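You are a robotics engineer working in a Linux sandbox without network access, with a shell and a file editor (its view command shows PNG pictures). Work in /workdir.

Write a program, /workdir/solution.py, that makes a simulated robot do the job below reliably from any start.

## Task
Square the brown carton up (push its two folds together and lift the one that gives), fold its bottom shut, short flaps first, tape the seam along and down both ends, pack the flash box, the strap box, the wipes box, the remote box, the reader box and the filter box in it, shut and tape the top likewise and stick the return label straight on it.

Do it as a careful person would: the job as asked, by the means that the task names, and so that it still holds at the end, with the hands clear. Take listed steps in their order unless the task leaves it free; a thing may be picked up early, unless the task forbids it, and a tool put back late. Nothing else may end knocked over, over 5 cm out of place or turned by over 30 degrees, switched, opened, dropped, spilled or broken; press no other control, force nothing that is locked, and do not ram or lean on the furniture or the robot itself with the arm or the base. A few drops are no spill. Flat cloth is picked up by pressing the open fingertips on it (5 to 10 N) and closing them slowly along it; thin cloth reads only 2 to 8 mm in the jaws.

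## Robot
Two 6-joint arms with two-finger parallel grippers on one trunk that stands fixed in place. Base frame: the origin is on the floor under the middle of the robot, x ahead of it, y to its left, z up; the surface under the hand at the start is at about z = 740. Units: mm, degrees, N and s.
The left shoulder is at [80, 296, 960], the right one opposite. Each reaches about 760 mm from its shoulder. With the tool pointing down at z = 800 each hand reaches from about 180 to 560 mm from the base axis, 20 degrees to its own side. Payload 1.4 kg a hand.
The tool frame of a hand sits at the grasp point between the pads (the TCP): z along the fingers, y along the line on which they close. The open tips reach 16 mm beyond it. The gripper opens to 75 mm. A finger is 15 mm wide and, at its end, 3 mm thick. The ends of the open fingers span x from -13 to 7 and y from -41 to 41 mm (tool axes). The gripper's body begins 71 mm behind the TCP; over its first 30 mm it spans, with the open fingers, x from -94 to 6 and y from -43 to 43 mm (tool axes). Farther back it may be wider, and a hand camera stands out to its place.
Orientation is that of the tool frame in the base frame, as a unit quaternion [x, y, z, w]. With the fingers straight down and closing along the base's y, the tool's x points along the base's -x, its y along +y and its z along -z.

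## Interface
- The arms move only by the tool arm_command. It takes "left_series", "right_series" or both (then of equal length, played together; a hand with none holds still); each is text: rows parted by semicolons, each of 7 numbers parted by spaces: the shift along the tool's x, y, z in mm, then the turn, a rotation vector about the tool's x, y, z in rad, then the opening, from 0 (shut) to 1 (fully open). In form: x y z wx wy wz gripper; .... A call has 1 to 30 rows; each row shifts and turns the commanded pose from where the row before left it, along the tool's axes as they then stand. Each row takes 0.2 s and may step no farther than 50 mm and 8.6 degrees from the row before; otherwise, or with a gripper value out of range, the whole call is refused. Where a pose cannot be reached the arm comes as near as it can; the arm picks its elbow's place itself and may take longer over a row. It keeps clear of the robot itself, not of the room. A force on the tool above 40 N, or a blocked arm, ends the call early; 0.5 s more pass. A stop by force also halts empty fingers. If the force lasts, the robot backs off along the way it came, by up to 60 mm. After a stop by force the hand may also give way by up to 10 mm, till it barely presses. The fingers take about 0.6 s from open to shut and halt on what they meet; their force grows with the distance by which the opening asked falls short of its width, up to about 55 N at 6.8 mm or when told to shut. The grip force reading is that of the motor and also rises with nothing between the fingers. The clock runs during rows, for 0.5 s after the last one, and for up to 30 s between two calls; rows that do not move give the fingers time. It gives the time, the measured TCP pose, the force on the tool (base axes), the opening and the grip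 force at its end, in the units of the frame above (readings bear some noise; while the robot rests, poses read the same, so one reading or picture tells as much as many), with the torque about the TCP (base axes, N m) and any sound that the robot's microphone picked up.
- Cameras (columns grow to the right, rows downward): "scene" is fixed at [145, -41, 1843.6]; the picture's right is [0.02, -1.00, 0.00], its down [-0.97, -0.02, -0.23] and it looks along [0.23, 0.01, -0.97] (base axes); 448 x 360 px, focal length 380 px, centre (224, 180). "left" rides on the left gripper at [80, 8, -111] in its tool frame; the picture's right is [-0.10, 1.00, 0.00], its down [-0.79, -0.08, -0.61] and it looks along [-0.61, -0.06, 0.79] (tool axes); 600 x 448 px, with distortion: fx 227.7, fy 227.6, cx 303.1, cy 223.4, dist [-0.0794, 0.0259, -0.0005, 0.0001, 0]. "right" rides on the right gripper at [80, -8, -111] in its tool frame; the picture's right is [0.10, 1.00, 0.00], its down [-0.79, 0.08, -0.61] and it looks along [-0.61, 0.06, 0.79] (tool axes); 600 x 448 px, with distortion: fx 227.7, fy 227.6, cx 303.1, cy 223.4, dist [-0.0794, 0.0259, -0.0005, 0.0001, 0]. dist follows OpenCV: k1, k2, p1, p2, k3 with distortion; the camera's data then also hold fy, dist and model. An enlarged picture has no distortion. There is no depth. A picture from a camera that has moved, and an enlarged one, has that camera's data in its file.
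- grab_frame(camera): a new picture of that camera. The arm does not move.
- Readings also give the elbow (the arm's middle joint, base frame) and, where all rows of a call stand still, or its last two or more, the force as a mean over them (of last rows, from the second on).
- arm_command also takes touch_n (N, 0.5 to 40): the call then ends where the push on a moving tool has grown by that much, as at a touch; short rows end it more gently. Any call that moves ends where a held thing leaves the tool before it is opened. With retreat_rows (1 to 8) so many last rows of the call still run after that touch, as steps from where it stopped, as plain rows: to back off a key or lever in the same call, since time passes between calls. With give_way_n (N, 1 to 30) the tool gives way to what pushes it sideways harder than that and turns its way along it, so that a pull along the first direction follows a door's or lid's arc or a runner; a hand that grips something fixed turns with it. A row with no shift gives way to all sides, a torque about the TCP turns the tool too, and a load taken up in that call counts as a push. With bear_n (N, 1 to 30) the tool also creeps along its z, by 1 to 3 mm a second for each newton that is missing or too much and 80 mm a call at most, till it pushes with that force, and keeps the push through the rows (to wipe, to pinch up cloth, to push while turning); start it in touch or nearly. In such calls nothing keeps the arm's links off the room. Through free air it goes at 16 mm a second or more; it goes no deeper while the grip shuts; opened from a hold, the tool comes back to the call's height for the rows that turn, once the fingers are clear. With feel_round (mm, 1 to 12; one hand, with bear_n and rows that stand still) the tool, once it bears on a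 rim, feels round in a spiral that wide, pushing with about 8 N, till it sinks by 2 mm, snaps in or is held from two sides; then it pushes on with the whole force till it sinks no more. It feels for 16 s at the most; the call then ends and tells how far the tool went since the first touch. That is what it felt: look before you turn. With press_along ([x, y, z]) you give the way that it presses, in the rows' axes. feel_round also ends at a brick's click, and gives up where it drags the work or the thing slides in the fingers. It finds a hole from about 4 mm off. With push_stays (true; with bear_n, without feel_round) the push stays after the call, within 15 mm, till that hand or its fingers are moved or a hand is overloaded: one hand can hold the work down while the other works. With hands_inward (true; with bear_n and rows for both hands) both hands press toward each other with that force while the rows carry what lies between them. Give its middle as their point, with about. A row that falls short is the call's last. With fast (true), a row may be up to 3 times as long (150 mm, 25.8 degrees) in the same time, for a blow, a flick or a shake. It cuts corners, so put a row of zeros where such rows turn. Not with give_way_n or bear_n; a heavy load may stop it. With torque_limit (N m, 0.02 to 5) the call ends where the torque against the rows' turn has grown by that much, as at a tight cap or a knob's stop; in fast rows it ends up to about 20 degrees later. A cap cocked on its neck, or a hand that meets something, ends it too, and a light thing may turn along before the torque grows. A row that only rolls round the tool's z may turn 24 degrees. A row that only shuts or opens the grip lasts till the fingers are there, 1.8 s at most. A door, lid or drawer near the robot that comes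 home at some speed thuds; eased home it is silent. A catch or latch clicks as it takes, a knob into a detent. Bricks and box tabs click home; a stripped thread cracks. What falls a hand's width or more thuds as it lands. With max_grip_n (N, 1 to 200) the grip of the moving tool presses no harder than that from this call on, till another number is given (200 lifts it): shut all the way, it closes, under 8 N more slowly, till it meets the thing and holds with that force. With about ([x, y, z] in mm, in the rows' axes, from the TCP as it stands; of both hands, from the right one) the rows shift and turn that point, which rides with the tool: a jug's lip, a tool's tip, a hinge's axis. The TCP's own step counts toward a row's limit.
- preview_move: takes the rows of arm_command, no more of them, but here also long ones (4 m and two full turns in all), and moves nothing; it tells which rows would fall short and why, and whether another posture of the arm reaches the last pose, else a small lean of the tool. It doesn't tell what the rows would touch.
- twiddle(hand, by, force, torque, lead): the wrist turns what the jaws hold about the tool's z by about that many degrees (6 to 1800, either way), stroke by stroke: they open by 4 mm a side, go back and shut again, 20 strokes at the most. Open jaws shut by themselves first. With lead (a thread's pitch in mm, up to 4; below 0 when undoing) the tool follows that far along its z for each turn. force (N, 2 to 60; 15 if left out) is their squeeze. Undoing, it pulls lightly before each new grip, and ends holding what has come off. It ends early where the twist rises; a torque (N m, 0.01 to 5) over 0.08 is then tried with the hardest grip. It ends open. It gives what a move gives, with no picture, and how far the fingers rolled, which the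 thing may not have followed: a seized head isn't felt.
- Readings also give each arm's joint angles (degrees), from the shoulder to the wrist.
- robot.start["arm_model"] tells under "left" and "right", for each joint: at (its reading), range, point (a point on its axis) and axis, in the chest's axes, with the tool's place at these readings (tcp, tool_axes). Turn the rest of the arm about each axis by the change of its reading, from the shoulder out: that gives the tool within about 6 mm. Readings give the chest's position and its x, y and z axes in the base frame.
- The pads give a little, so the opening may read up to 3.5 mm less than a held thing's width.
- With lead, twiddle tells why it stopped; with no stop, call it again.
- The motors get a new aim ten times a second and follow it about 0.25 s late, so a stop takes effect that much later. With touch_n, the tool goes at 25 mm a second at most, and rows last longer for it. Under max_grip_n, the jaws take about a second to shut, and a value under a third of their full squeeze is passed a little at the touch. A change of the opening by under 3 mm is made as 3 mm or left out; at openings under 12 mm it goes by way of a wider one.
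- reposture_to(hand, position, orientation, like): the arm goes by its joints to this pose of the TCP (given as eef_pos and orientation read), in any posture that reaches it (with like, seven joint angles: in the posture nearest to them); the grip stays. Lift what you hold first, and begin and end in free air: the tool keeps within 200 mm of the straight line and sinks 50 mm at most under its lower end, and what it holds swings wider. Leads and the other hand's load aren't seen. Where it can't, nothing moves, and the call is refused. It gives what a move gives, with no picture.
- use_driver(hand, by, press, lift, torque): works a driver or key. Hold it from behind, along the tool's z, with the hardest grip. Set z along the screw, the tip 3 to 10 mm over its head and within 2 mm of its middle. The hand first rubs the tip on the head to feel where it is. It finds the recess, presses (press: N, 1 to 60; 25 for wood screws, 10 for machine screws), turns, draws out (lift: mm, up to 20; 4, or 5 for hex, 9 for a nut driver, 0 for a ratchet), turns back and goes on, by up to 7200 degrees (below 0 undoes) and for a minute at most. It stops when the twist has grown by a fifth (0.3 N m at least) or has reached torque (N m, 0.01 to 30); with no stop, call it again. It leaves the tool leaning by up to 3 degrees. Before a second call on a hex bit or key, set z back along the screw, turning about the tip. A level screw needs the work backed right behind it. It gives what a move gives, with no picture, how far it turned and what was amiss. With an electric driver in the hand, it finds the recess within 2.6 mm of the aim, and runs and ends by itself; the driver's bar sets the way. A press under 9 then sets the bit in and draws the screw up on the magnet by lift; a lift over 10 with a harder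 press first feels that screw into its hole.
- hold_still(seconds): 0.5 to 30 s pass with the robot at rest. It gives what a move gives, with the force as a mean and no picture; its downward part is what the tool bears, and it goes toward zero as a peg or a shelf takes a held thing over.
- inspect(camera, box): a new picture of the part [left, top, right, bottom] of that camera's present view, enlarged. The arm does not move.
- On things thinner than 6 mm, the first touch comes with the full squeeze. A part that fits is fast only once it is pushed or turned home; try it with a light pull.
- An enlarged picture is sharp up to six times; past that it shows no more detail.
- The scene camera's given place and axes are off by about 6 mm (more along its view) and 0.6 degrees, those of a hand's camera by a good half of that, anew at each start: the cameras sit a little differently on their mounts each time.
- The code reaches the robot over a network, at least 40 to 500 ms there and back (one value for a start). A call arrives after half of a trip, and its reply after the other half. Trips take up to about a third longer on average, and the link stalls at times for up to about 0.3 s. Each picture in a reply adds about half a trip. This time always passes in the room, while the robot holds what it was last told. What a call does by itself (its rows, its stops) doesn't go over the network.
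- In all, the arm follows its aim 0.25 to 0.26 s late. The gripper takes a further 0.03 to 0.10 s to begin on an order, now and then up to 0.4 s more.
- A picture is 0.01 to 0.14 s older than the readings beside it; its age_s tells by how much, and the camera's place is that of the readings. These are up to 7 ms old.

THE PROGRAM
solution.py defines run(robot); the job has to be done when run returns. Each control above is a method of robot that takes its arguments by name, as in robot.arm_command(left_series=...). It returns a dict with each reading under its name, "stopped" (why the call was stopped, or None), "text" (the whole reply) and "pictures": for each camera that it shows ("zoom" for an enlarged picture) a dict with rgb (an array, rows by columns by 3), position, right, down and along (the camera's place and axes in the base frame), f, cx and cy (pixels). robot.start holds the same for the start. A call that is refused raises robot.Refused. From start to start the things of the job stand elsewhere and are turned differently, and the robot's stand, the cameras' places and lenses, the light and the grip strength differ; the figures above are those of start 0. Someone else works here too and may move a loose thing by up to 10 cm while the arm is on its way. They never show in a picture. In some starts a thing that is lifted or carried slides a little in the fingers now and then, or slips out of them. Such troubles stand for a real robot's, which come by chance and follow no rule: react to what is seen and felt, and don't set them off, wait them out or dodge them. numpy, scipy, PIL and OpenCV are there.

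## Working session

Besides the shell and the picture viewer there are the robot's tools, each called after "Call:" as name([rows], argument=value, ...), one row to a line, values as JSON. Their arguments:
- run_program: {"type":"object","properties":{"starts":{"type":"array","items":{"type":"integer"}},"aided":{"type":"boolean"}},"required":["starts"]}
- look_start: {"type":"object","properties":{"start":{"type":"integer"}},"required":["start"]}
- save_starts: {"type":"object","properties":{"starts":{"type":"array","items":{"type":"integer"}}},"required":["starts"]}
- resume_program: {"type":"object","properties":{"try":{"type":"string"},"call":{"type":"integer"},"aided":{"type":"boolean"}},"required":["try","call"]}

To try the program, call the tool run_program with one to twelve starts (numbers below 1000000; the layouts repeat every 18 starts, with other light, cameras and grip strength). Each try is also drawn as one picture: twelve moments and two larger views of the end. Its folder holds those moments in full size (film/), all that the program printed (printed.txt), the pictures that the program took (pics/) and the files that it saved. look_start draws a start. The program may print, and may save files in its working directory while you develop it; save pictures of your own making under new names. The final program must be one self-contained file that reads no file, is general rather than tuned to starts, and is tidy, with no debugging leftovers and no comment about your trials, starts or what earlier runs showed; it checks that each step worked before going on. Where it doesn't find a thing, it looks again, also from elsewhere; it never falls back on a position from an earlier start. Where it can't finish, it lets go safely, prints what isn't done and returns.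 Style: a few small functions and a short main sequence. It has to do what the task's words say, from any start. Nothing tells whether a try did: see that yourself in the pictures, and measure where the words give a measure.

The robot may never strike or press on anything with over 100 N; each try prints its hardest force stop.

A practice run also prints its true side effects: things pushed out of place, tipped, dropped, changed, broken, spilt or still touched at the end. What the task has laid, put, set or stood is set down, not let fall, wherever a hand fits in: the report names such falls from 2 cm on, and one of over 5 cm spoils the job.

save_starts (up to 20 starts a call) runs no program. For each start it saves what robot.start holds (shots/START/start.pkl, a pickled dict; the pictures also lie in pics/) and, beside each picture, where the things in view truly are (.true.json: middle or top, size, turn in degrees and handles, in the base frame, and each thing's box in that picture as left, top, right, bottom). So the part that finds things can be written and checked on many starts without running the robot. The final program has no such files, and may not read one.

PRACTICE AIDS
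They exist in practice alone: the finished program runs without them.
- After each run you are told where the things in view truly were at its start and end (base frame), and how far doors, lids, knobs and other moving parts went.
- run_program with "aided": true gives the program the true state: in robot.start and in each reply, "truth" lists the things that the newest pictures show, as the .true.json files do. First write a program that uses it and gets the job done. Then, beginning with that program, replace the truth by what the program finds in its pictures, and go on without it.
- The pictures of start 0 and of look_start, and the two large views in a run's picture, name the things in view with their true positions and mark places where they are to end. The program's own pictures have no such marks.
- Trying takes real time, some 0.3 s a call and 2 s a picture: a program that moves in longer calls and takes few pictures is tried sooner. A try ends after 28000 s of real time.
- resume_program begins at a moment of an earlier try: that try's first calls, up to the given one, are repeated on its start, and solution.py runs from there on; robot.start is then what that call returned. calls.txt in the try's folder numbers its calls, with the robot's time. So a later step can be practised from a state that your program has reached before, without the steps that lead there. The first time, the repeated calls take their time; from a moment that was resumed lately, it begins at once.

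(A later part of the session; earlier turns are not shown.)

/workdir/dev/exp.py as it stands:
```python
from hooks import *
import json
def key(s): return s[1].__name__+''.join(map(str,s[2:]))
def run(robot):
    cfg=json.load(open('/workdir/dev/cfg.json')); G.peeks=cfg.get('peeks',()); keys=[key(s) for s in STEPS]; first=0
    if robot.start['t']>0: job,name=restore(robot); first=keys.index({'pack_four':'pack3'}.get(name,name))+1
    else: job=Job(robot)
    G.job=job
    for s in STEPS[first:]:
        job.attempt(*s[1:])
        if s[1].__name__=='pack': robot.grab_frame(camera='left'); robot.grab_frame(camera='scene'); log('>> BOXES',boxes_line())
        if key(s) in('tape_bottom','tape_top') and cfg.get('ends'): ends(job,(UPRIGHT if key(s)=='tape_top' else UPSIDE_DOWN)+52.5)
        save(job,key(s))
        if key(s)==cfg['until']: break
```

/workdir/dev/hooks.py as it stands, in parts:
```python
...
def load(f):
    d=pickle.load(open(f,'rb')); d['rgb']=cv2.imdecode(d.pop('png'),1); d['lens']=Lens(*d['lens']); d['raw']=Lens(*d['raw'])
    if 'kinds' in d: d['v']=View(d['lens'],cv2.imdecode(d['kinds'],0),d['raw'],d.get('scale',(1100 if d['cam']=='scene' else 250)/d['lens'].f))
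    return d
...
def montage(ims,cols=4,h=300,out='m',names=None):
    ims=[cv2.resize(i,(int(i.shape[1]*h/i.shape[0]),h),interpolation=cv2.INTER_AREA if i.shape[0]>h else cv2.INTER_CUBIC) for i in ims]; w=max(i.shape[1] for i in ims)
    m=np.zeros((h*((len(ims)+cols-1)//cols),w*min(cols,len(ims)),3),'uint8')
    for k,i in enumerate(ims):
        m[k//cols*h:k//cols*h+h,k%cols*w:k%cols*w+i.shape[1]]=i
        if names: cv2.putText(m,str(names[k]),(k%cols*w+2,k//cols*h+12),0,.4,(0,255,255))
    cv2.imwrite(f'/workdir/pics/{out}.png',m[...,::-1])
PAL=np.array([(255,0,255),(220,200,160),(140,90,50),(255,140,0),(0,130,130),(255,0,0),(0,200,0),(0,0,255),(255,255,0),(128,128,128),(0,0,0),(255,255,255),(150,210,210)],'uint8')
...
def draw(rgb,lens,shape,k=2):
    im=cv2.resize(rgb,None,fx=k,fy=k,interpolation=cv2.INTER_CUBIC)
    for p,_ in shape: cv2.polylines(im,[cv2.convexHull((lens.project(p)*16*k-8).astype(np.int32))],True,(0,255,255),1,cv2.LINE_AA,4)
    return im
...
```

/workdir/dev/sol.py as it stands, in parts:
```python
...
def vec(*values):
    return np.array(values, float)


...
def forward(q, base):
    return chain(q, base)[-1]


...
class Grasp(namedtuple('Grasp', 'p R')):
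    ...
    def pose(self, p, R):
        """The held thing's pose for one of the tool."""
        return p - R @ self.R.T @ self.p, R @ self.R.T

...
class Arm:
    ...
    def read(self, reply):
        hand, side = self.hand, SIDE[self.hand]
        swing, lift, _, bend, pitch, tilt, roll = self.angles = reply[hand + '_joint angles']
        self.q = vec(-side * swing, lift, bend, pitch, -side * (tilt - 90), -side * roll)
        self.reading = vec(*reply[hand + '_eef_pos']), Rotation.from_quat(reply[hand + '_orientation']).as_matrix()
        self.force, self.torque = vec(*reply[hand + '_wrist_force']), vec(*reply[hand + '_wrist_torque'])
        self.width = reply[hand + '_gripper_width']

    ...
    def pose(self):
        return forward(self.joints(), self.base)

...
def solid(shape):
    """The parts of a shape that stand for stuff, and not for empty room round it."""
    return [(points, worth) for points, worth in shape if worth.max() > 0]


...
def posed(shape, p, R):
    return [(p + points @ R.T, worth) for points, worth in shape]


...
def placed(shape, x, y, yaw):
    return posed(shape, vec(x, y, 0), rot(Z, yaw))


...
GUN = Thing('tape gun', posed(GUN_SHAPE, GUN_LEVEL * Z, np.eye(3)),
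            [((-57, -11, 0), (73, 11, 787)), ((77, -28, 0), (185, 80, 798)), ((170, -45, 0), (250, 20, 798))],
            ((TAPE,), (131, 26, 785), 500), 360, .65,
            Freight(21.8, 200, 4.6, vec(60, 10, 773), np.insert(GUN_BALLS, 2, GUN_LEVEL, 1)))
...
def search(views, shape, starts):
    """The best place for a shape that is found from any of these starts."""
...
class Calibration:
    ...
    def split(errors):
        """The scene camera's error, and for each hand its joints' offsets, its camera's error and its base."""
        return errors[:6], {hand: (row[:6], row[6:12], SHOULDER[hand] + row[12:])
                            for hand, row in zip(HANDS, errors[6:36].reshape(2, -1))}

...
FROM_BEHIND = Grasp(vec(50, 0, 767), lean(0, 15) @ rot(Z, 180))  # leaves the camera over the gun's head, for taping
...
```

```bash
cd /workdir; Q=1 W=210 tools/ll 25 '=== shut_bottom' 200 | sed -n '/^@344/,/^GRASP/p' | grep -E '^@|pin|GRASP' ; Q=1 W=210 tools/ll 25 '=== shut_bottom' 200 | grep -E '^#(343|344|369|370) ';  W=200 tools/ll 25 '=== shut_bottom' 200 | sed -n '/^@396/,/^FAIL/p' | grep -vE 'take|approach [rl]' | tail -22; ls runs/128_start25/p03[4-7]*.pkl | xargs -n1 basename | xargs
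```

```text
@344 tape_bottom/seal/shut_long_flaps carton [447 39.1 -22.1] 
@346 take/approach/find tape gun [344.2 -471.4 67] off[0.2 0.6 0]
@350 take/approach/find tape gun [344.2 -471.9 67.3] off[0.2 0.1 0.3]
@360 tape_bottom/seal/find carton [441 44.1 -24.6] bbf=88 fbf=90 lbf=92 lw=90 rbf=92 in[445 37 911] -24.0
GRASP@365 tape gun [-2.5 -0 2.5] [0 0 0] true-was [-6.7 -2.1 -0.9] true-now [-5.7 0.9 0.9] tilt 91 age 0
#343 t=681.5 tape_bottom/seal/shut_long_flaps l p[413.3 44.2 919.1] e[8.7 3.1 0.1] F[1 1.3 14.3] w0.0 q[-14 31 98 30 54 -28] 
#344 t=684.8 tape_bottom/seal/shut_long_flaps r p[422.2 -17.6 1004.2] e[-3.4 3.8 -4.3] F[1 -1 -0.3] w62.5 q[27 16 88 51 -12 54] 
#369 t=732.7 tape_bottom/seal l p[406.2 44.5 920] e[7.5 -3.5 1] F[-0.5 -1.7 12.4] w0.0 q[-15 32 96 34 56 -23] {'heard': 'rip, rip'} 
#369 t=732.7 tape_bottom/seal r p[526.1 1.3 926.5] e[-3.7 -2.2 -4] F[1.7 -0.1 0.3] w21.9 q[26 17 85 6 -33 -24] 
#370 t=739.8 tape_bottom/seal l p[391.9 46.6 920.3] e[-6.9 -1.4 1.3] F[-2.2 0.9 11.9] w0.0 q[-15 32 96 39 57 -23] 
#370 t=739.8 tape_bottom/seal r p[496.9 -48.1 898.1] e[25.2 -78.2 -32.4] F[7.2 -4.3 -2.9] w21.9 q[42 3 110 -3 -4 -39] 
@396 shut_long_flaps/approach/find carton [324.9 92.3 -25.5] bbf=89 fbf=90 lbf=90 lw=92 in[327 90 911] -26.0
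@400 shut_long_flaps/approach/find carton [324.9 96.3 -26] bbf=89 fbf=90 lbf=90 lw=92 rbf=90 in[327 90 911] -26.0
#406 t=814.1 tape_bottom/seal/shut_long_flaps l p[284.1 103.6 921] e[1.3 2.3 2] F[0.9 1.4 13] w0.0 
@406 tape_bottom/seal/shut_long_flaps carton [324.9 96.3 -26] 
?409 approach/find/seek tape gun rejected [345.2 -477.4 67.5] ['0.90/0.52']
?412 approach/find/seek tape gun rejected [344.7 -477.4 67.5] ['0.90/0.52']
@429 tape_bottom/seal/find carton [322.9 96.3 -25] bbf=90 fbf=90 lbf=90 lw=92 rbf=90 in[325 86 911] -26.0
GRASP@434 tape gun [-1.5 -0 1.5] [0 -0.4 -0] true-was [-6 -1.4 -2.9] true-now [-5.3 0.6 -1.9] tilt 90 age 0
#435 t=860.5 tape_bottom/seal l p[283.3 101.5 920.6] e[2.6 1 1.6] F[1.8 1.7 12.7] w0.0 
#435 t=860.5 tape_bottom/seal r p[462.3 30.9 927.6] e[-3.7 1.4 -3.4] F[-0.8 -0.1 -4.4] w21.9 
#436 t=862.2 tape_bottom/seal r p[447 39.4 882.7] e[-2.8 2.2 4.7] F[0.6 -0.9 -2.5] w21.9 
#437 t=864.9 tape_bottom/seal l p[288.3 100.5 921.1] e[7.6 -0 2.1] F[-3.9 1.5 11.3] w0.0 {'heard': 'rip'} 
#437 t=864.9 tape_bottom/seal r p[412.4 55.8 881.1] e[-20.5 10.8 3.1] F[5.4 -3.6 -4.3] w22.0 
#438 t=871.9 tape_bottom/seal l p[287.4 99.2 921.2] e[6.8 -1.4 2.2] F[1 0 12.3] w0.0 
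#438 t=871.9 tape_bottom/seal r p[394.5 12.2 880.9] e[-16.9 -42.8 -49.6] F[4.3 -0.7 -3.6] w21.9 
FAIL do:1507 < seal:1774 < tape_bottom:1879 < attempt:1909 a hand was stopped
p0346_scene.pkl p0349_scene.pkl p0350_right.pkl p0354_scene.pkl p0355_right.pkl p0359_scene.pkl p0360_left.pkl p0364_scene.pkl p0365_right.pkl p0379_scene.pkl
```

```bash
cd /workdir; for d in runs/12[78]_start*; do awk -v d=$(basename $d) '/GRASP@.*gun/{g=NR; c=0} /seal r p/{ if(g){c++; if(c>=2&&c<=5){ match($0,/e\[[^]]*\]/); e=substr($0,RSTART+1,RLENGTH-1); match($0,/F\[[^]]*\]/); s=s" "e substr($0,RSTART,RLENGTH)} if(c==1){s=d" "$3; if(index($3,"tape_")==0) g=0} if(c==5){print s; g=0}}} /^FAIL/{if(g&&c>1) print s" FAIL"; g=0}' $d/log.txt; done | sed 's/  */ /g; s/\[ /[/g; s/ \]/]/g; s/\. / /g; s/\.\]/]/g; s/_start/:/; s/tape_//; s/.seal//' | cut -c1-200; grep -h ^CAL runs/128_start{25,22,20}/log.txt | sed 's/  */ /g'
```

```text
127:23 bottom [-3.3 0.2 -3.5]F[3.8 1.4 -3] [-13.2 1.1 -1.3]F[9.6 -0.2 -2.8] [-5.3 -3 -7.5]F[0.4 0.4 3.4] [-1.2 -3.9 -6.8]F[0.6 -1.7 2.4]
127:23 bottom [-5.1 0.9 -2.8]F[0.9 -0.8 -3.8] [-11.9 -0.9 -1.2]F[6.7 -2.6 -4.7] [-7.7 -4.1 -6.3]F[-0.6 -0.6 2.4] [-4.1 -5.2 -7]F[0.6 0.9 2.6]
127:30 bottom [-1.3 1.6 1.5]F[2.9 0.2 -2.4] [-8 0.7 -0.2]F[8.3 -3.2 -4] [-7.1 -1.7 -5.5]F[0.2 -1.2 3.8] [-1.5 -5.1 -5.8]F[1.2 -0.3 3.5]
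127:30 top [2 -2.7 10.7]F[1.9 0.2 -3.5] [-7.8 -2.2 2.1]F[8.4 -3.9 -4.2] [-8.7 -7.9 -5.1]F[-1.4 -1.1 3.4] [-2.1 -7.5 -5.7]F[1 0 2]
127:33 bottom [-3 2.4 -3]F[0.7 1.5 -3.9] [-5.4 -0.1 -1]F[10.5 -2.6 -3.4] [-9.1 -3 -8]F[1 0 3.4] [-2.5 -5.5 -7.5]F[1.2 -0.7 4.7]
128:20 bottom [0.1 1.6 4.1]F[1.7 0.4 -2.8] [-10.7 8.2 1]F[8.2 -2.4 -3.5] [-6.5 -1.4 -7.7]F[0 -0.5 1.9] [-2.3 -2.9 -6.9]F[1.2 -1.5 2]
128:20 top [4.4 2.6 4.7]F[0.5 -0.3 -3.6] [-3.3 5.2 -1.3]F[10 -2.5 -2.6] [-7.4 -0.8 -7.2]F[-0.3 -0.1 2.6] [-2.2 -1.4 -6.8]F[0.7 -0.2 3.4]
128:22 bottom [3.3 2.1 4.7]F[0.8 0.4 -3.4] [-4.9 0.4 -4]F[7.4 -3.2 -3.8] [-4.1 1.2 -3.8]F[1.2 -0.5 4.2] [1.2 -2.9 -4.7]F[0.4 -0.3 4]
128:22 top [2.3 3.4 5.5]F[-0.8 0.2 -3.3] [-3.6 0.9 -0.3]F[9.8 -3.7 -3.6] [-4.5 0.7 -4.8]F[2.2 1.9 3.3] [1.3 -2.8 -5]F[1.5 -0.2 2.9]
128:24 bottom [-3.4 -0.4 2.6]F[0.2 0.2 -4.8] [-2.9 -1.6 2.1]F[10.2 -4.3 -4.4] [-10.5 -3.5 -5.1]F[0.6 0.2 3.3] [-2.1 -7.1 -6.5]F[0.7 -0.5 2.8]
128:25 bottom [-3.2 2.1 2.2]F[-1.3 -0.2 -4.7] [-19 11.2 0.4]F[6.3 -3.4 -4.7] [-3.7 -2.2 -4]F[1.7 -0.1 0.3] [25.2 -78.2 -32.4]F[7.2 -4.3 -2.9]
128:25 bottom [-2.8 2.2 4.7]F[0.6 -0.9 -2.5] [-20.5 10.8 3.1]F[5.4 -3.6 -4.3] [-16.9 -42.8 -49.6]F[4.3 -0.7 -3.6] FAIL
128:31 bottom [-2.2 -0.8 -1]F[2.5 -0.1 -2.5] [-11.6 3.1 -3]F[8.8 -3 -2.5] [-4.3 -1.9 -3.4]F[1.3 0.2 2.9] [1 -7.9 -3.7]F[2.6 0.7 4.1]
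128:31 top [-3.2 -3.4 8.8]F[1.3 0 -3.3] [-8.4 -2.5 2.2]F[8 -3.3 -4.3] [-13.3 -7.3 -7.2]F[-0.4 -0.3 0.8] [-8.3 -9.3 -6.9]F[1.7 0.2 2.7]
128:51 bottom [-2.1 1 2.6]F[-0.2 -0.1 -3.4] [-4.1 -0.9 -2.5]F[7.8 -3.7 -3.7] [-7.6 -1.3 -7.3]F[0.8 -0.2 4.7] [-0.2 -2.8 -5.9]F[1.5 0.5 3.2]
128:51 top [-2.1 1.6 2.7]F[0.5 -1 -3.5] [-3 0.1 -2.5]F[10.3 -3.8 -5.7] [-5.8 -1.6 -5.3]F[-0.4 -0.4 3.2] [4 -6 -4.5]F[0.7 -1 3.3]
128:57 bottom [-1.1 -2.4 -4.7]F[0.1 -0.2 -4.2] [-3.6 0.8 -2.1]F[9.1 -3 -3.6] [-2.7 -2 -4.3]F[1.7 0.2 3.3] [2.2 -3.9 -4.3]F[-0.2 -1.3 2]
128:57 top [1.7 0.6 5.8]F[-0.2 0.4 -3.1] [-3.4 1.7 -0]F[10.1 -3.2 -3.3] [-3.5 0.7 -4.4]F[-0.1 -0.1 2.6] [1.8 -4.6 -5.4]F[1.2 -1.1 2.6]
128:59 bottom [-2.1 0.1 -0.7]F[4.2 0.7 -3.7] [-12 1.4 -2.6]F[7.3 -1.7 -5] [-4.9 -1.7 -5.4]F[-1.3 -1.2 3.1] [-0.1 -3.2 -4.2]F[1.1 2.1 1.4]
128:59 top [-1 1.6 5.4]F[0.5 0.3 -3.7] [-2.8 -1.5 -2.6]F[10.5 -1.6 -3.3] [-5.7 -2.1 -5.3]F[1.4 -0.1 3.3] [0.8 -4.6 -5.9]F[0.2 0.8 4]
CAL 1.03 113 3532 [3.2 -2.8 6.3 -0.3 0.4 0.1] [0. -0.3 -0.1 -2.3 0.4 1. ] [-3.1 -0.9 7.7] [-8.9 3.7 1. ] [-0.3 -0.1 0.3 -1.4 -0.7 -0.4] [8.1 -1.3 -3.8] [-2.7 -0.4 6.2] cpu 9
CAL 1.06 114 3677 [1.5 -2.5 10.5 -0.4 0.5 0.3] [-0.1 0.1 0.6 3.3 0. 0.9] [2.6 -0.3 0.5] [1.5 2.4 2.8] [-0.2 0.1 -0.5 3.1 -0.2 -2.9] [-1.3 0.1 5.6] [-6.3 0.4 1. ] cpu 9
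CAL 1.14 111 3490 [4.1 3.7 9.3 0.3 0.8 0.1] [0.7 0.1 -0.3 -0.6 0.6 1.8] [1.5 3.4 -0.2] [-6.1 0.4 1.8] [-0.6 -0.1 0.2 -2.7 -3. -2.3] [2.9 1.4 0.5] [-7.7 -4.5 3.9] cpu 9
```

```bash
cd /workdir; cat > /tmp/g.py <<'E'
from hooks import *
ims=[]
for st,ns in ((25,(364,365,433,434)),):
  j=pickle.load(open(f'/workdir/runs/128_start{st}/s_shut_bottom.pk','rb'))['job']; a=j.right
  for n in ns:
    d=load(glob.glob(f'/workdir/runs/128_start{st}/p{n:04d}_*.pkl')[0]); q=d['arms']['right']['joints']; p,R=forward(q,a.base)
    g=FROM_BEHIND; sh=posed(solid(GUN.shape),*g.pose(p,R))
    ims.append(draw(d['rgb'],d['lens'],sh,1))
    t=d['truth']['red tape gun']; print(n,{k:t[k] for k in t if k not in('name','box')}); P,RR=g.pose(p,R); print(P+RR@vec(0,0,769),RR.round(2).tolist())
montage(ims,4,380)
E
cd dev; PYTHONPATH=.:$PYTHONPATH python3 /tmp/g.py | cut -c1-330; grep -n "def check_grasp\|GRASP@" -B3 -A3 hooks.py | cut -c1-260
```

```text
364 {'centre': [593.0, -29.0, 1080.0], 'size': [307.0, 125.0, 58.0], 'yaw': -18.0, 'tilt': 91, 'foot_top_z': [917.0, 1243.0], 'handles': [[560.0, -16.0, 1168.0]], 'n': 364}
[ 566.3  -15.1 1171.4] [[0.18, 0.89, -0.42], [-0.07, -0.41, -0.91], [-0.98, 0.19, -0.01]]
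365 {'centre': [593.0, -29.0, 1080.0], 'size': [307.0, 125.0, 58.0], 'yaw': -18.0, 'tilt': 91, 'foot_top_z': [917.0, 1243.0], 'handles': [[560.0, -16.0, 1168.0]], 'n': 365}
[ 566.3  -15.1 1171.4] [[0.18, 0.89, -0.42], [-0.07, -0.41, -0.91], [-0.98, 0.19, -0.01]]
433 {'centre': [475.0, 22.0, 1076.0], 'size': [307.0, 125.0, 58.0], 'yaw': -24.0, 'tilt': 90, 'foot_top_z': [912.0, 1239.0], 'handles': [[442.0, 37.0, 1164.0]], 'n': 433}
[ 448.3   38.4 1168.3] [[0.18, 0.89, -0.42], [-0.09, -0.41, -0.91], [-0.98, 0.2, 0.01]]
434 {'centre': [475.0, 23.0, 1076.0], 'size': [307.0, 125.0, 58.0], 'yaw': -24.0, 'tilt': 90, 'foot_top_z': [912.0, 1239.0], 'handles': [[442.0, 37.0, 1164.0]], 'n': 434}
[ 448.3   38.4 1168.3] [[0.18, 0.89, -0.42], [-0.09, -0.41, -0.91], [-0.98, 0.2, 0.01]]
149-def check(s,hand,*near):
150-    a=s.arms[hand]; g=a.grasp; _check(s,hand,*near); t=G.truth.get({"label":"return label"}.get(a.held.name) or TRUE.get(a.held.name,(a.held.name,))[0]); p,R=a.grasp.pose(*a.pose()); p0,R0=g.pose(*a.pose())
151-    c=vec(94,17,769) if 'gun' in a.held.name else a.held.freight.middle
152:    log(f'GRASP@{G.n}',a.held.name,g.local(a.grasp.p),rotvec(g.R.T@a.grasp.R),'true-was',vec(*t['centre'])-p0-R0@c,'true-now',vec(*t['centre'])-p-R@c,'tilt',t.get('tilt'),'age',G.n-t['n'])
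153-Planner.check_grasp=check
154-_stays=Bench.stays
155-def stays(s,name,near):
```

View /workdir/pics/m.png

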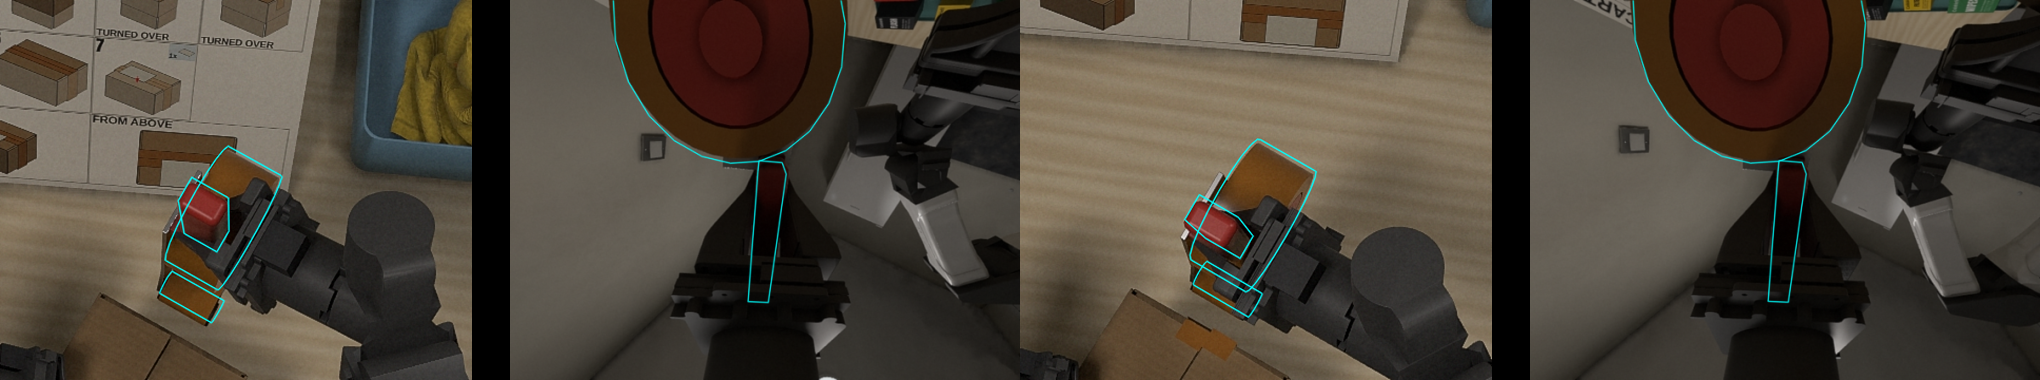

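```bash
cd /workdir; for s in 24 25; do W=170 tools/ll $s '=== turn_gun' 200 | sed -n '1,/^FAIL/p' | tail -9;  W=170 tools/ll $s '=== turn_gun' 200 | grep -A1 '^FAIL' | sed -n 2p; W=170 tools/ll $s '=== turn_gun' 200 | sed -n '1,/=== square/p' | grep -E '^@' | tail -5; echo; done; W=170 tools/ll 22 '=== turn_gun' 200 | sed -n '1,/=== square/p' | grep -E '^#.* square [lr]' | head -4; W=170 tools/ll 57 '=== turn_gun' 200 | sed -n '1,/=== square/p' | grep -E '^#.* square [lr]' | head -4
```

```text
#184 t=358.9 square/steer r p[397.2 -291.7 748.7] e[0.1 -1.3 -1.1] F[-0.2 -0.5 -0.3] w35.1 
#185 t=360.1 square/steer r p[396.3 -292.1 748.6] e[-0.9 -1.7 -2.4] F[0 -0.7 -0.3] w35.1 
#186 t=361.4 square/steer r p[396.6 -291.6 749.1] e[-0.6 -1.2 -3.2] F[-0.4 0.1 -0.3] w35.1 
#187 t=362.6 square/steer r p[397 -285.7 750.1] e[-0.2 -1.3 -2.3] F[0.2 0.1 0.5] w35.1 
#188 t=369.7 square l p[397.9 69.5 740.6] e[-3.5 -13.1 0.6] F[0 -1.9 2.2] w0.0 
#188 t=369.7 square r p[391.2 -206.2 871] e[-6.7 15.1 4.4] F[2.5 -0.8 -1.6] w35.1 
#189 t=375.0 square l p[398.9 72.3 740.1] e[-2.6 -10.3 0.1] F[-0.3 -2.1 2.5] w0.0 
#189 t=375.0 square r p[377.4 -134.4 851.6] e[-21.8 -20.4 -40.1] F[-2.6 -1.2 -0.8] w35.1 
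FAIL do:1507 < square:1702 < attempt:1909 a hand was stopped
>> in[371 -51 818] -91.0
@203 square/form/examine carton [409.3 -123 -0.4] off[-5.4 4 0.6]
@205 square/approach/find carton [408.8 -123.5 -0.7] off[-5.9 3.5 0.3]
@211 square/approach/find carton [407.8 -124.5 0.1] off[-6.9 2.5 1.1]
@229 square carton [413.9 -99.1 0.1] 
@233 square/expect/find carton [406.9 -125.6 1.1] lw=90 in[366 -129 818] -89.0

#184 t=323.4 square/steer r p[438.1 -123.4 752.4] e[-0.5 0.8 2] F[0.1 -0.6 -0.3] w35.0 
#185 t=324.4 square/steer r p[439.8 -118.9 752.1] e[1.8 -0.7 3] F[1.2 0 0.1] w35.0 
#186 t=325.5 square/steer r p[439.8 -118.9 752.1] e[1.8 -0.7 4] F[0.2 -0.2 0.2] w35.0 
#187 t=326.6 square/steer r p[438.3 -119.1 750.9] e[0.2 -0.9 3.7] F[-0.1 -0.4 0.2] w35.0 
#188 t=333.6 square l p[392.4 228.4 740.4] e[-12.9 -18.9 0.4] F[-1.8 -1.2 2.3] w0.0 
#188 t=333.6 square r p[425.1 -39.6 870.2] e[-7.3 15.8 3.6] F[0.1 0.8 -0.7] w35.0 
#189 t=338.8 square l p[394 235.6 740.3] e[-11.2 -11.7 0.3] F[0.4 -3 2.2] w0.0 
#189 t=338.8 square r p[403.1 22.4 835.1] e[-19.8 -29.2 -56.6] F[-0.9 -0.8 0.2] w35.0 
FAIL do:1507 < square:1702 < attempt:1909 a hand was stopped
>> in[375 96 818] -79.0
@225 square/lay_out/find carton [451.3 51.4 7.9] off[1.2 1.9 0.9]
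@226 square/approach/find carton [452.3 50.4 7.4] off[2.2 0.9 0.4]
@232 square/approach/find carton [451.3 50.4 7.6] off[1.2 0.9 0.6]
@254 square carton [455.6 79.7 7.6] 
@259 square/expect/find carton [449.2 45.8 7.5] in[403 37 818] -82.0

#184 t=293.4 square l p[439.4 130.9 739.6] e[1.7 0.6 -0.4] F[-0.9 4.8 4.5] w0.0 
#184 t=293.4 square r p[471.4 -165.2 873.9] e[1.9 6.6 7.3] F[1.8 -3.3 3] w34.9 
#185 t=298.4 square l p[439.7 132.3 739.2] e[2 2 -0.8] F[1.5 0.9 4.7] w0.0 
#185 t=298.4 square r p[457 -61.4 890.1] e[-1.2 3.7 -1.5] F[1.8 2.3 10.9] w34.4 
#185 t=297.7 square l p[445.2 237.3 744.1] e[3.3 -2.5 4.1] F[-2.5 3.5 7.7] w0.0 
#185 t=297.7 square r p[521.7 -49.1 877.5] e[4.5 5.4 10.9] F[1.7 -4.7 3.5] w35.0 
#186 t=302.7 square l p[446.2 238.9 744.2] e[4.3 -1 4.2] F[0.1 1.7 4.3] w0.0 
#186 t=302.7 square r p[491.3 57.5 887.2] e[0.7 8.1 -4.4] F[-1.8 -0.3 11.1] w34.3 
```

```bash
cd /workdir; cat > /tmp/sq.py <<'E'
import re,glob,sys
for d in sorted(glob.glob('/workdir/runs/1[12][0-9]_start*')):
    try: L=open(d+'/log.txt').read().split('\n')
    except: continue
    tz=None; st=[]; lt=None
    for i,l in enumerate(L):
        v=lambda k,l=l:[float(x) for x in re.search(k+r'\[([^]]*)\]',l)[1].split()]
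        if re.search(r' square/approach r p',l) and v('p')[2]<765: tz=v('p')[2],v('F')[2]
        if re.search(r' square/approach l p',l) and v('p')[2]<765: lt=v('p')[2]
        if 'square/steer r' in l: st.append((v('p'),v('F'),v('e')))
        if re.search(r' square l p',l) and st:
            ok='FAIL' not in ''.join(x[:4] for x in L[i:i+6])
            print(d[14:],'touch %.1f F%.0f'%tz,'left %.1f'%lt,'over',' '.join('%.1f'%(p[2]-tz[0]) for p,_,_ in st[-4:]),'Fy %.1f ey %.1f'%(st[-1][1][1],st[-1][2][1]),'le',v('e')[:2],'OK' if ok else 'MISS'); st=[]
E
python3 /tmp/sq.py; ls runs/128_start25/p01[78]*.pkl runs/128_start25/*.png | xargs -n1 basename | xargs
```

```text
110_start1 touch 740.3 F5 left 740.7 over 9.1 8.7 7.7 8.2 Fy -1.1 ey 0.6 le [-3.3, -0.4] OK
110_start9 touch 741.0 F6 left 740.6 over 6.9 6.8 6.7 7.6 Fy -0.3 ey -1.9 le [0.9, -0.3] OK
111_start2 touch 739.8 F2 left 741.6 over 9.2 8.3 7.2 7.5 Fy 0.8 ey -2.0 le [2.2, 2.1] OK
111_start9 touch 741.7 F3 left 741.5 over 7.2 6.2 7.8 8.0 Fy -0.4 ey -2.4 le [2.1, 0.1] OK
125_start28 touch 742.6 F2 left 743.4 over 7.7 8.3 6.8 7.7 Fy 0.1 ey -3.3 le [-3.9, -6.7] OK
127_start21 touch 742.6 F7 left 743.2 over 6.6 7.2 8.3 7.8 Fy -0.3 ey -3.4 le [-17.7, -17.8] MISS
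127_start23 touch 741.4 F5 left 741.9 over 8.8 8.5 8.6 8.2 Fy 0.2 ey -1.9 le [0.8, -1.4] OK
127_start30 touch 741.0 F4 left 745.5 over 6.7 4.8 5.8 7.3 Fy -0.7 ey -5.2 le [5.1, -1.6] OK
127_start33 touch 741.2 F6 left 742.3 over 8.1 8.6 8.4 8.2 Fy 0.0 ey -1.8 le [-2.1, -0.4] OK
128_start20 touch 741.0 F4 left 739.6 over 6.2 7.3 6.9 7.2 Fy -0.3 ey -0.4 le [1.0, 1.2] OK
128_start22 touch 742.3 F4 left 738.9 over 8.7 7.7 6.6 7.3 Fy -0.3 ey -0.7 le [1.7, 0.6] OK
128_start24 touch 741.7 F5 left 739.7 over 7.0 6.9 7.4 8.4 Fy 0.1 ey -1.3 le [-3.5, -13.1] MISS
128_start24 touch 742.3 F7 left 740.9 over 6.2 7.4 7.7 7.0 Fy -0.8 ey -1.3 le [-0.8, -1.2] OK
128_start25 touch 742.8 F3 left 740.6 over 9.6 9.3 9.3 8.1 Fy -0.4 ey -0.9 le [-12.9, -18.9] MISS
128_start25 touch 742.9 F5 left 740.3 over 8.9 7.2 6.5 6.9 Fy -0.1 ey -0.7 le [-2.1, -1.0] OK
128_start31 touch 741.4 F8 left 739.8 over 7.9 7.8 8.4 8.4 Fy -0.1 ey -1.1 le [-0.6, 0.6] OK
128_start51 touch 741.6 F6 left 742.5 over 7.8 6.9 6.9 7.4 Fy -0.5 ey -1.7 le [-0.1, 0.5] OK
128_start57 touch 742.8 F5 left 743.6 over 8.6 9.4 8.6 9.1 Fy -0.5 ey -1.6 le [3.3, -2.5] OK
128_start59 touch 741.8 F6 left 743.3 over 7.3 6.9 7.0 7.5 Fy -0.6 ey -1.7 le [3.1, -1.2] OK
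film.png p0170_left.pkl p0171_right.pkl p0175_scene.pkl p0176_left.pkl p0177_right.pkl
```

```bash
cd /workdir; V=zzz W=170 tools/ll 31 '=== shut_top' 400 | sed -n '1,/^FAIL/p' | sed -n '/shut_long_flaps carton/,$p' | grep -E '^[@?F]|approach r' | tail -32; W=170 tools/ll 31 '=== prepare' 40 | grep -E 'lay tape gun'; W=170 tools/ll 31 '=== shut_bottom' 140 | grep -E '^@.* tape gun'
```

```text
@702 tape_top/seal/shut_long_flaps carton [442.5 30.2 -24.5] 
?704 take/approach/find tape gun rejected [253.2 -327.5 -79.5] ['0.78/0.47']
?705 approach/find/seek tape gun rejected [253.2 -327 -79.5] ['0.74/0.45']
?708 approach/find/seek tape gun rejected [251.2 -329 -78.7] ['0.89/0.59']
@711 take/approach/find tape gun [252.7 -328 -79] off[-9.3 -4 0]
?715 take/approach/find tape gun rejected [252.7 -328.5 -79] ['0.64/0.35', '0.76/0.79']
?717 approach/find/seek tape gun rejected [252.7 -329 -79] ['0.62/0.33', '0.75/0.78']
?721 approach/find/seek tape gun rejected [251.2 -328.5 -78.7] ['0.90/0.59']
@724 take/approach/find tape gun [252.2 -328.5 -79] off[-9.8 -4.5 0]
?728 take/approach/find tape gun rejected [252.7 -329 -79] ['0.64/0.35', '0.76/0.78']
?730 approach/find/seek tape gun rejected [253.2 -329 -79.2] ['0.63/0.33', '0.74/0.78']
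?734 approach/find/seek tape gun rejected [251.2 -329 -78.7] ['0.90/0.59']
@737 take/approach/find tape gun [251.7 -327.6 -78] off[-10.3 -3.6 1]
?741 take/approach/find tape gun rejected [252.2 -328.1 -78.5] ['0.65/0.34', '0.75/0.78']
?743 approach/find/seek tape gun rejected [252.7 -328.6 -78.7] ['0.63/0.32', '0.72/0.78']
?747 approach/find/seek tape gun rejected [251.7 -329.1 -79] ['0.90/0.59']
@751 take/approach/find tape gun [252.7 -328.6 -78] off[-9.3 -4.6 1]
?755 take/approach/find tape gun rejected [253.7 -328.1 -79] ['0.64/0.34', '0.75/0.79']
?757 approach/find/seek tape gun rejected [253.2 -328.6 -78.5] ['0.63/0.31', '0.73/0.78']
?761 approach/find/seek tape gun rejected [252 -329.5 -79] ['0.89/0.59']
@764 take/approach/find tape gun [252.5 -328 -79] off[-9.5 -4 0]
?768 take/approach/find tape gun rejected [253 -329 -79] ['0.64/0.35', '0.74/0.78']
?770 approach/find/seek tape gun rejected [253 -328.5 -79] ['0.63/0.32', '0.73/0.77']
?774 approach/find/seek tape gun rejected [252 -329 -79.2] ['0.88/0.59']
@777 take/approach/find tape gun [252.5 -327.5 -78.5] off[-9.5 -3.5 0.5]
FAIL approach:1547 < take:1552 < seal:1769 < tape_top:1900 < attempt:1909 the tape gun cannot be reached
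@139 turn_gun/lay tape gun [252.6 -326.1 -80] off[-10.4 -2.1 -1]
@288 take/approach/find tape gun [253.7 -327 -79.5] off[-9.3 -3 -0.5]
@292 take/approach/find tape gun [253.2 -327.5 -79.5] off[-9.8 -3.5 -0.5]
@328 seal/lay_gun/lay tape gun [253.2 -327.5 -79.5] off[-8.8 -3.5 -0.5]
```

```bash
cd /workdir; Q=1 W=200 tools/ll 59 '=== turn_gun' 100 | sed -n '/lay_out\/find/,/steer/p' | grep -E '^[@?F]|approach l' | head -20
```

```text
@164 square/lay_out/find carton [382.8 -24.3 3.3] off[-7.8 1.6 1.3]
@165 square/approach/find carton [382.8 -24.3 3.3] off[-7.8 1.6 1.3]
@171 square/approach/find carton [382.8 -23.3 3.5] off[-7.8 2.6 1.5]
#172 t=276.5 square/approach l p[361.6 169.8 830.1] e[0.6 1.1 0.1] F[-0.2 0.2 -0.2] w0.0 q[0 8 148 -13 41 -27] 
#173 t=281.2 square/approach l p[360.4 167.9 745.5] e[-0 -0 -0] F[0 -0.2 -0.1] w0.0 q[0 32 150 -39 41 -28] stopped in row 11 (left hand): the force on the tool changed by as muc 
#174 t=283.2 square/approach l p[354.2 172.6 830.6] e[-6.7 3.9 0.6] F[0.1 -0.1 -1] w0.0 q[2 8 150 -15 43 -26] 
@178 square/approach/find carton [382.8 -23.8 3.5] off[-7.8 2.1 1.5]
@186 square/approach/find carton [381.8 -24.3 3] off[-8.8 1.6 1]
#187 t=295.5 square/approach l p[361.6 167.7 831.1] e[-0 -0.2 1.1] F[-0.6 0.2 -0.3] w0.0 q[0 9 147 -11 41 -27] 
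#188 t=300.8 square/approach l p[361.4 165.3 746.7] e[-0 0 -0] F[0.2 0.3 0] w0.0 q[0 33 148 -37 42 -28] stopped in row 12 (left hand): the force on the tool changed by as muc 
#189 t=302.8 square/approach l p[352.4 171.5 828.9] e[-9.2 3.6 -1.1] F[0.7 0 -0.1] w0.0 q[3 10 150 -16 46 -25] 
@193 square/approach/find carton [382.3 -24.3 3.8] off[-9.6 1.6 0.8]
@201 square/approach/find carton [382.3 -24.3 3.3] off[-9.6 1.6 0.3]
#202 t=315.0 square/approach l p[360.9 168.5 830.2] e[-0.4 0.7 0.2] F[0.1 0.1 -1.2] w0.0 q[0 9 146 -10 41 -26] 
#203 t=320.1 square/approach l p[360.5 168.2 743.3] e[-0.9 1.4 3.3] F[-2.4 2.7 9.3] w0.0 q[0 33 148 -35 42 -27] 
```

```bash
cd /workdir; cat > /tmp/k.py <<'E'
from hooks import *
ims=[]
for n in (287,704,708,714):
    for f in glob.glob(f'/workdir/runs/128_start31/p{n:04d}_scene.pkl'):
        d=load(f); sh=placed(GUN.shape,252.7,-328,-79); ims.append((draw(d['rgb'],d['lens'],sh,1),draw(PAL[cv2.resize(d['v'].kinds,d['rgb'].shape[1::-1],interpolation=0)],d['lens'],sh,1)))
montage([a for a,b in ims]+[b for a,b in ims],len(ims),330)
E
cd dev; PYTHONPATH=.:$PYTHONPATH python3 /tmp/k.py; sed -n '/^KINDS/,/^def climb/p' ../src/3_see.py | head -150
```

```text
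(no output)
```

View /workdir/pics/m.png

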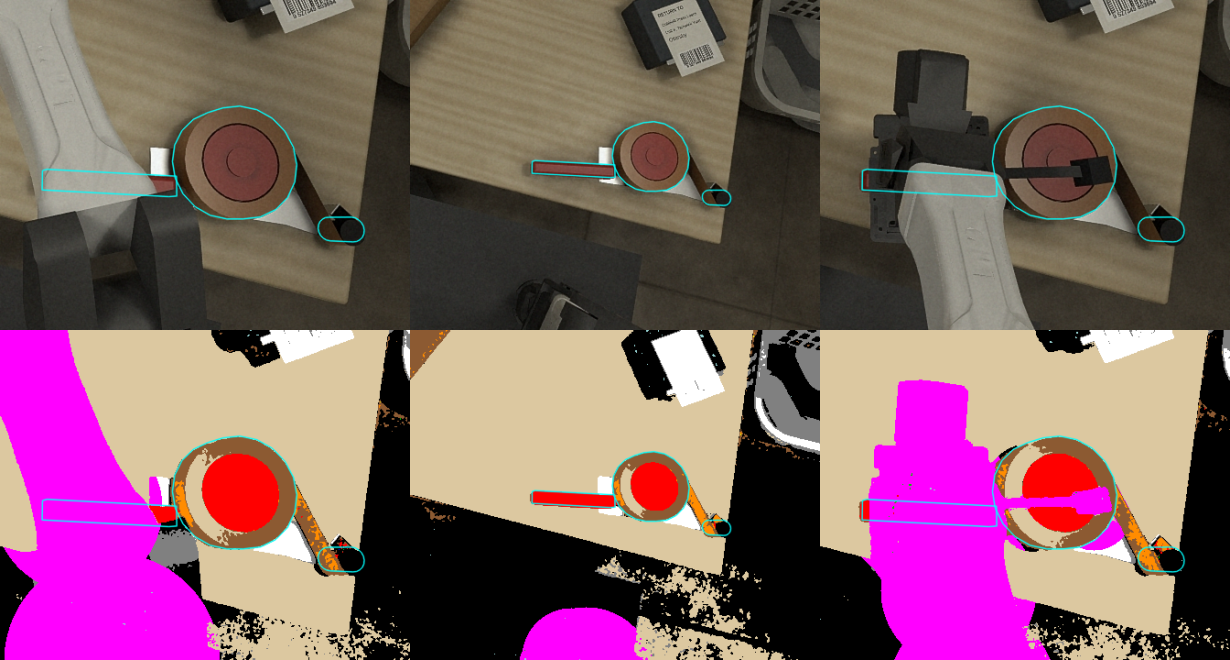

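```bash
cd /workdir; sed -n '/^def paint/,/^def solid/p;/^class View/,/^def climb/p' src/3_see.py | head -110; grep -h '^?' runs/12[78]_start*/log.txt | awk '{print $3,$4}' | sed 's/ rejected//' | sort | uniq -c
```

```text
def paint(own, also=(), either=()):
    """What each kind of pixel counts for a part that covers it."""
    worth = np.full(len(KINDS), -1.)
    worth[[UNSEEN, *either]], worth[list(also)], worth[list(own)] = 0, .4, 1
    return worth


def solid(shape):
class View(namedtuple('View', 'lens kinds given scale')):
    """A sorted picture. A shape is a list of convex parts (points, paint), of which the later ones hide the earlier."""

    @staticmethod
    def of(rgb, lens, given, scale, wood):
        return View(lens, sort_pixels(rgb, lens, wood), given, scale)

    def drawn(self, shape):
        canvas = np.zeros_like(self.kinds)
        for number, (points, _) in enumerate(shape, 1):
            outline = cv2.convexHull((16 * self.lens.project(points) - 8).astype(np.int32))
            cv2.fillConvexPoly(canvas, outline, number, shift=4)
        return canvas

    def areas(self, shape):
        """The area, in square mm, of each kind of stuff that each part covers."""
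        bins = [len(shape) + 1, len(KINDS)]
        counts = cv2.calcHist([self.drawn(shape), self.kinds], [0, 1], None, bins, [0, bins[0], 0, bins[1]])[1:]
        return counts * self.scale ** 2

    def score(self, shape):
        return (self.areas(shape) * [worth for _, worth in shape]).sum()

    def match(self, shape):
        """How well the visible part of a shape agrees with the picture, from -1 to 1."""
        return self.score(shape) / (self.areas(solid(shape))[:, 1:].sum() + 20)

    def seen(self, shape):
        """The share of a shape that is neither hidden nor outside the picture."""
        lens, shape = self.lens, solid(shape)
        wide = self._replace(lens=lens._replace(f=lens.f / 4, centre=(lens.centre + 1.5 * lens.size) / 4))
        return min(((self.drawn(shape) > 0) & (self.kinds > 0)).sum() / (16 * (wide.drawn(shape) > 0).sum() + 1), 1)

    def marks(self, shape, pose, reach):
        """Rows of a point on a shape's outline, the pixel near it that shows this edge, and the edge's normal."""
        canvas, rows = self.drawn(posed(shape, *pose)), []
        for points, worth in shape:
            pixels = self.lens.project(pose[0] + points @ pose[1].T)
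            ring = cv2.convexHull(pixels.astype(np.float32), returnPoints=False)[:, 0]
            for a, b in zip(ring, np.roll(ring, -1)):
                count, line = int(min(norm(points[b] - points[a]) / 2.5, 6) + .5), pixels[b] - pixels[a]
                for u in (np.arange(count) + .5) / max(count, 1):
                    at, normal = points[a] + u * (points[b] - points[a]), vec(line[1], -line[0]) / (norm(line) + 1e-9)
                    pixel = self.edge(pose[0] + pose[1] @ at, normal, worth, reach, canvas)
                    rows += [] if pixel is None else [(*at, *pixel, *normal)]
        return np.array(rows)

    def edge(self, point, normal, worth, reach, canvas):
        """The pixel within reach of a point, along the normal, where a part ends against a light ground."""
        span = int(reach * self.lens.f / max(self.lens.depth(point), 60)) + 4
        pixels = self.lens.project(point) + np.arange(-span, span, .5)[:, None] * normal
        if self.lens.depth(point) < 60 or (pixels < 0).any() or (pixels >= self.lens.size).any():
            return None
        column, row = pixels.astype(int).T
        kinds = self.kinds[row, column]
        inside, outside = worth[kinds] == 1, (worth[kinds] < 0) & (kinds != DARK) & (kinds != GREY)
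        gain = np.cumsum(1. * inside - outside)
        best = np.flatnonzero(gain == gain.max())
        k = int(best.mean())
        if canvas[row[2 * span + 6], column[2 * span + 6]] or np.ptp(best) > 4 or not 5 < k < len(gain) - 6:
            return None
        clean = inside[max(k - 10, 0):k - 1].mean() > .8 and outside[k + 2:k + 12].mean() > .8
        return pixels[k] + normal / 4 if clean else None

    def blobs(self, kinds, height, least):
        """Where the patches of these kinds lie that are larger than least, if they are at this height."""
        _, _, stats, middles = cv2.connectedComponentsWithStats(np.isin(self.kinds, kinds).astype(np.uint8))
        points = self.lens.lift(middles[1:] + .5, height)
        areas = stats[1:, cv2.CC_STAT_AREA] * (norm(points - self.lens.position) / self.lens.f) ** 2
        return [points[k] for k in np.argsort(-areas) if areas[k] > least and REGION.distance(points[k]) < 0]


REGION = Block(ORIGIN, (160, -800, 0), (720, 800, 2000))


def climb(worth, start, steps, halvings=4):
      6 carton
     13 flash box
     35 label feeder
     10 reader box
     14 remote box
     13 strap box
     67 tape gun
     12 wipes box
```

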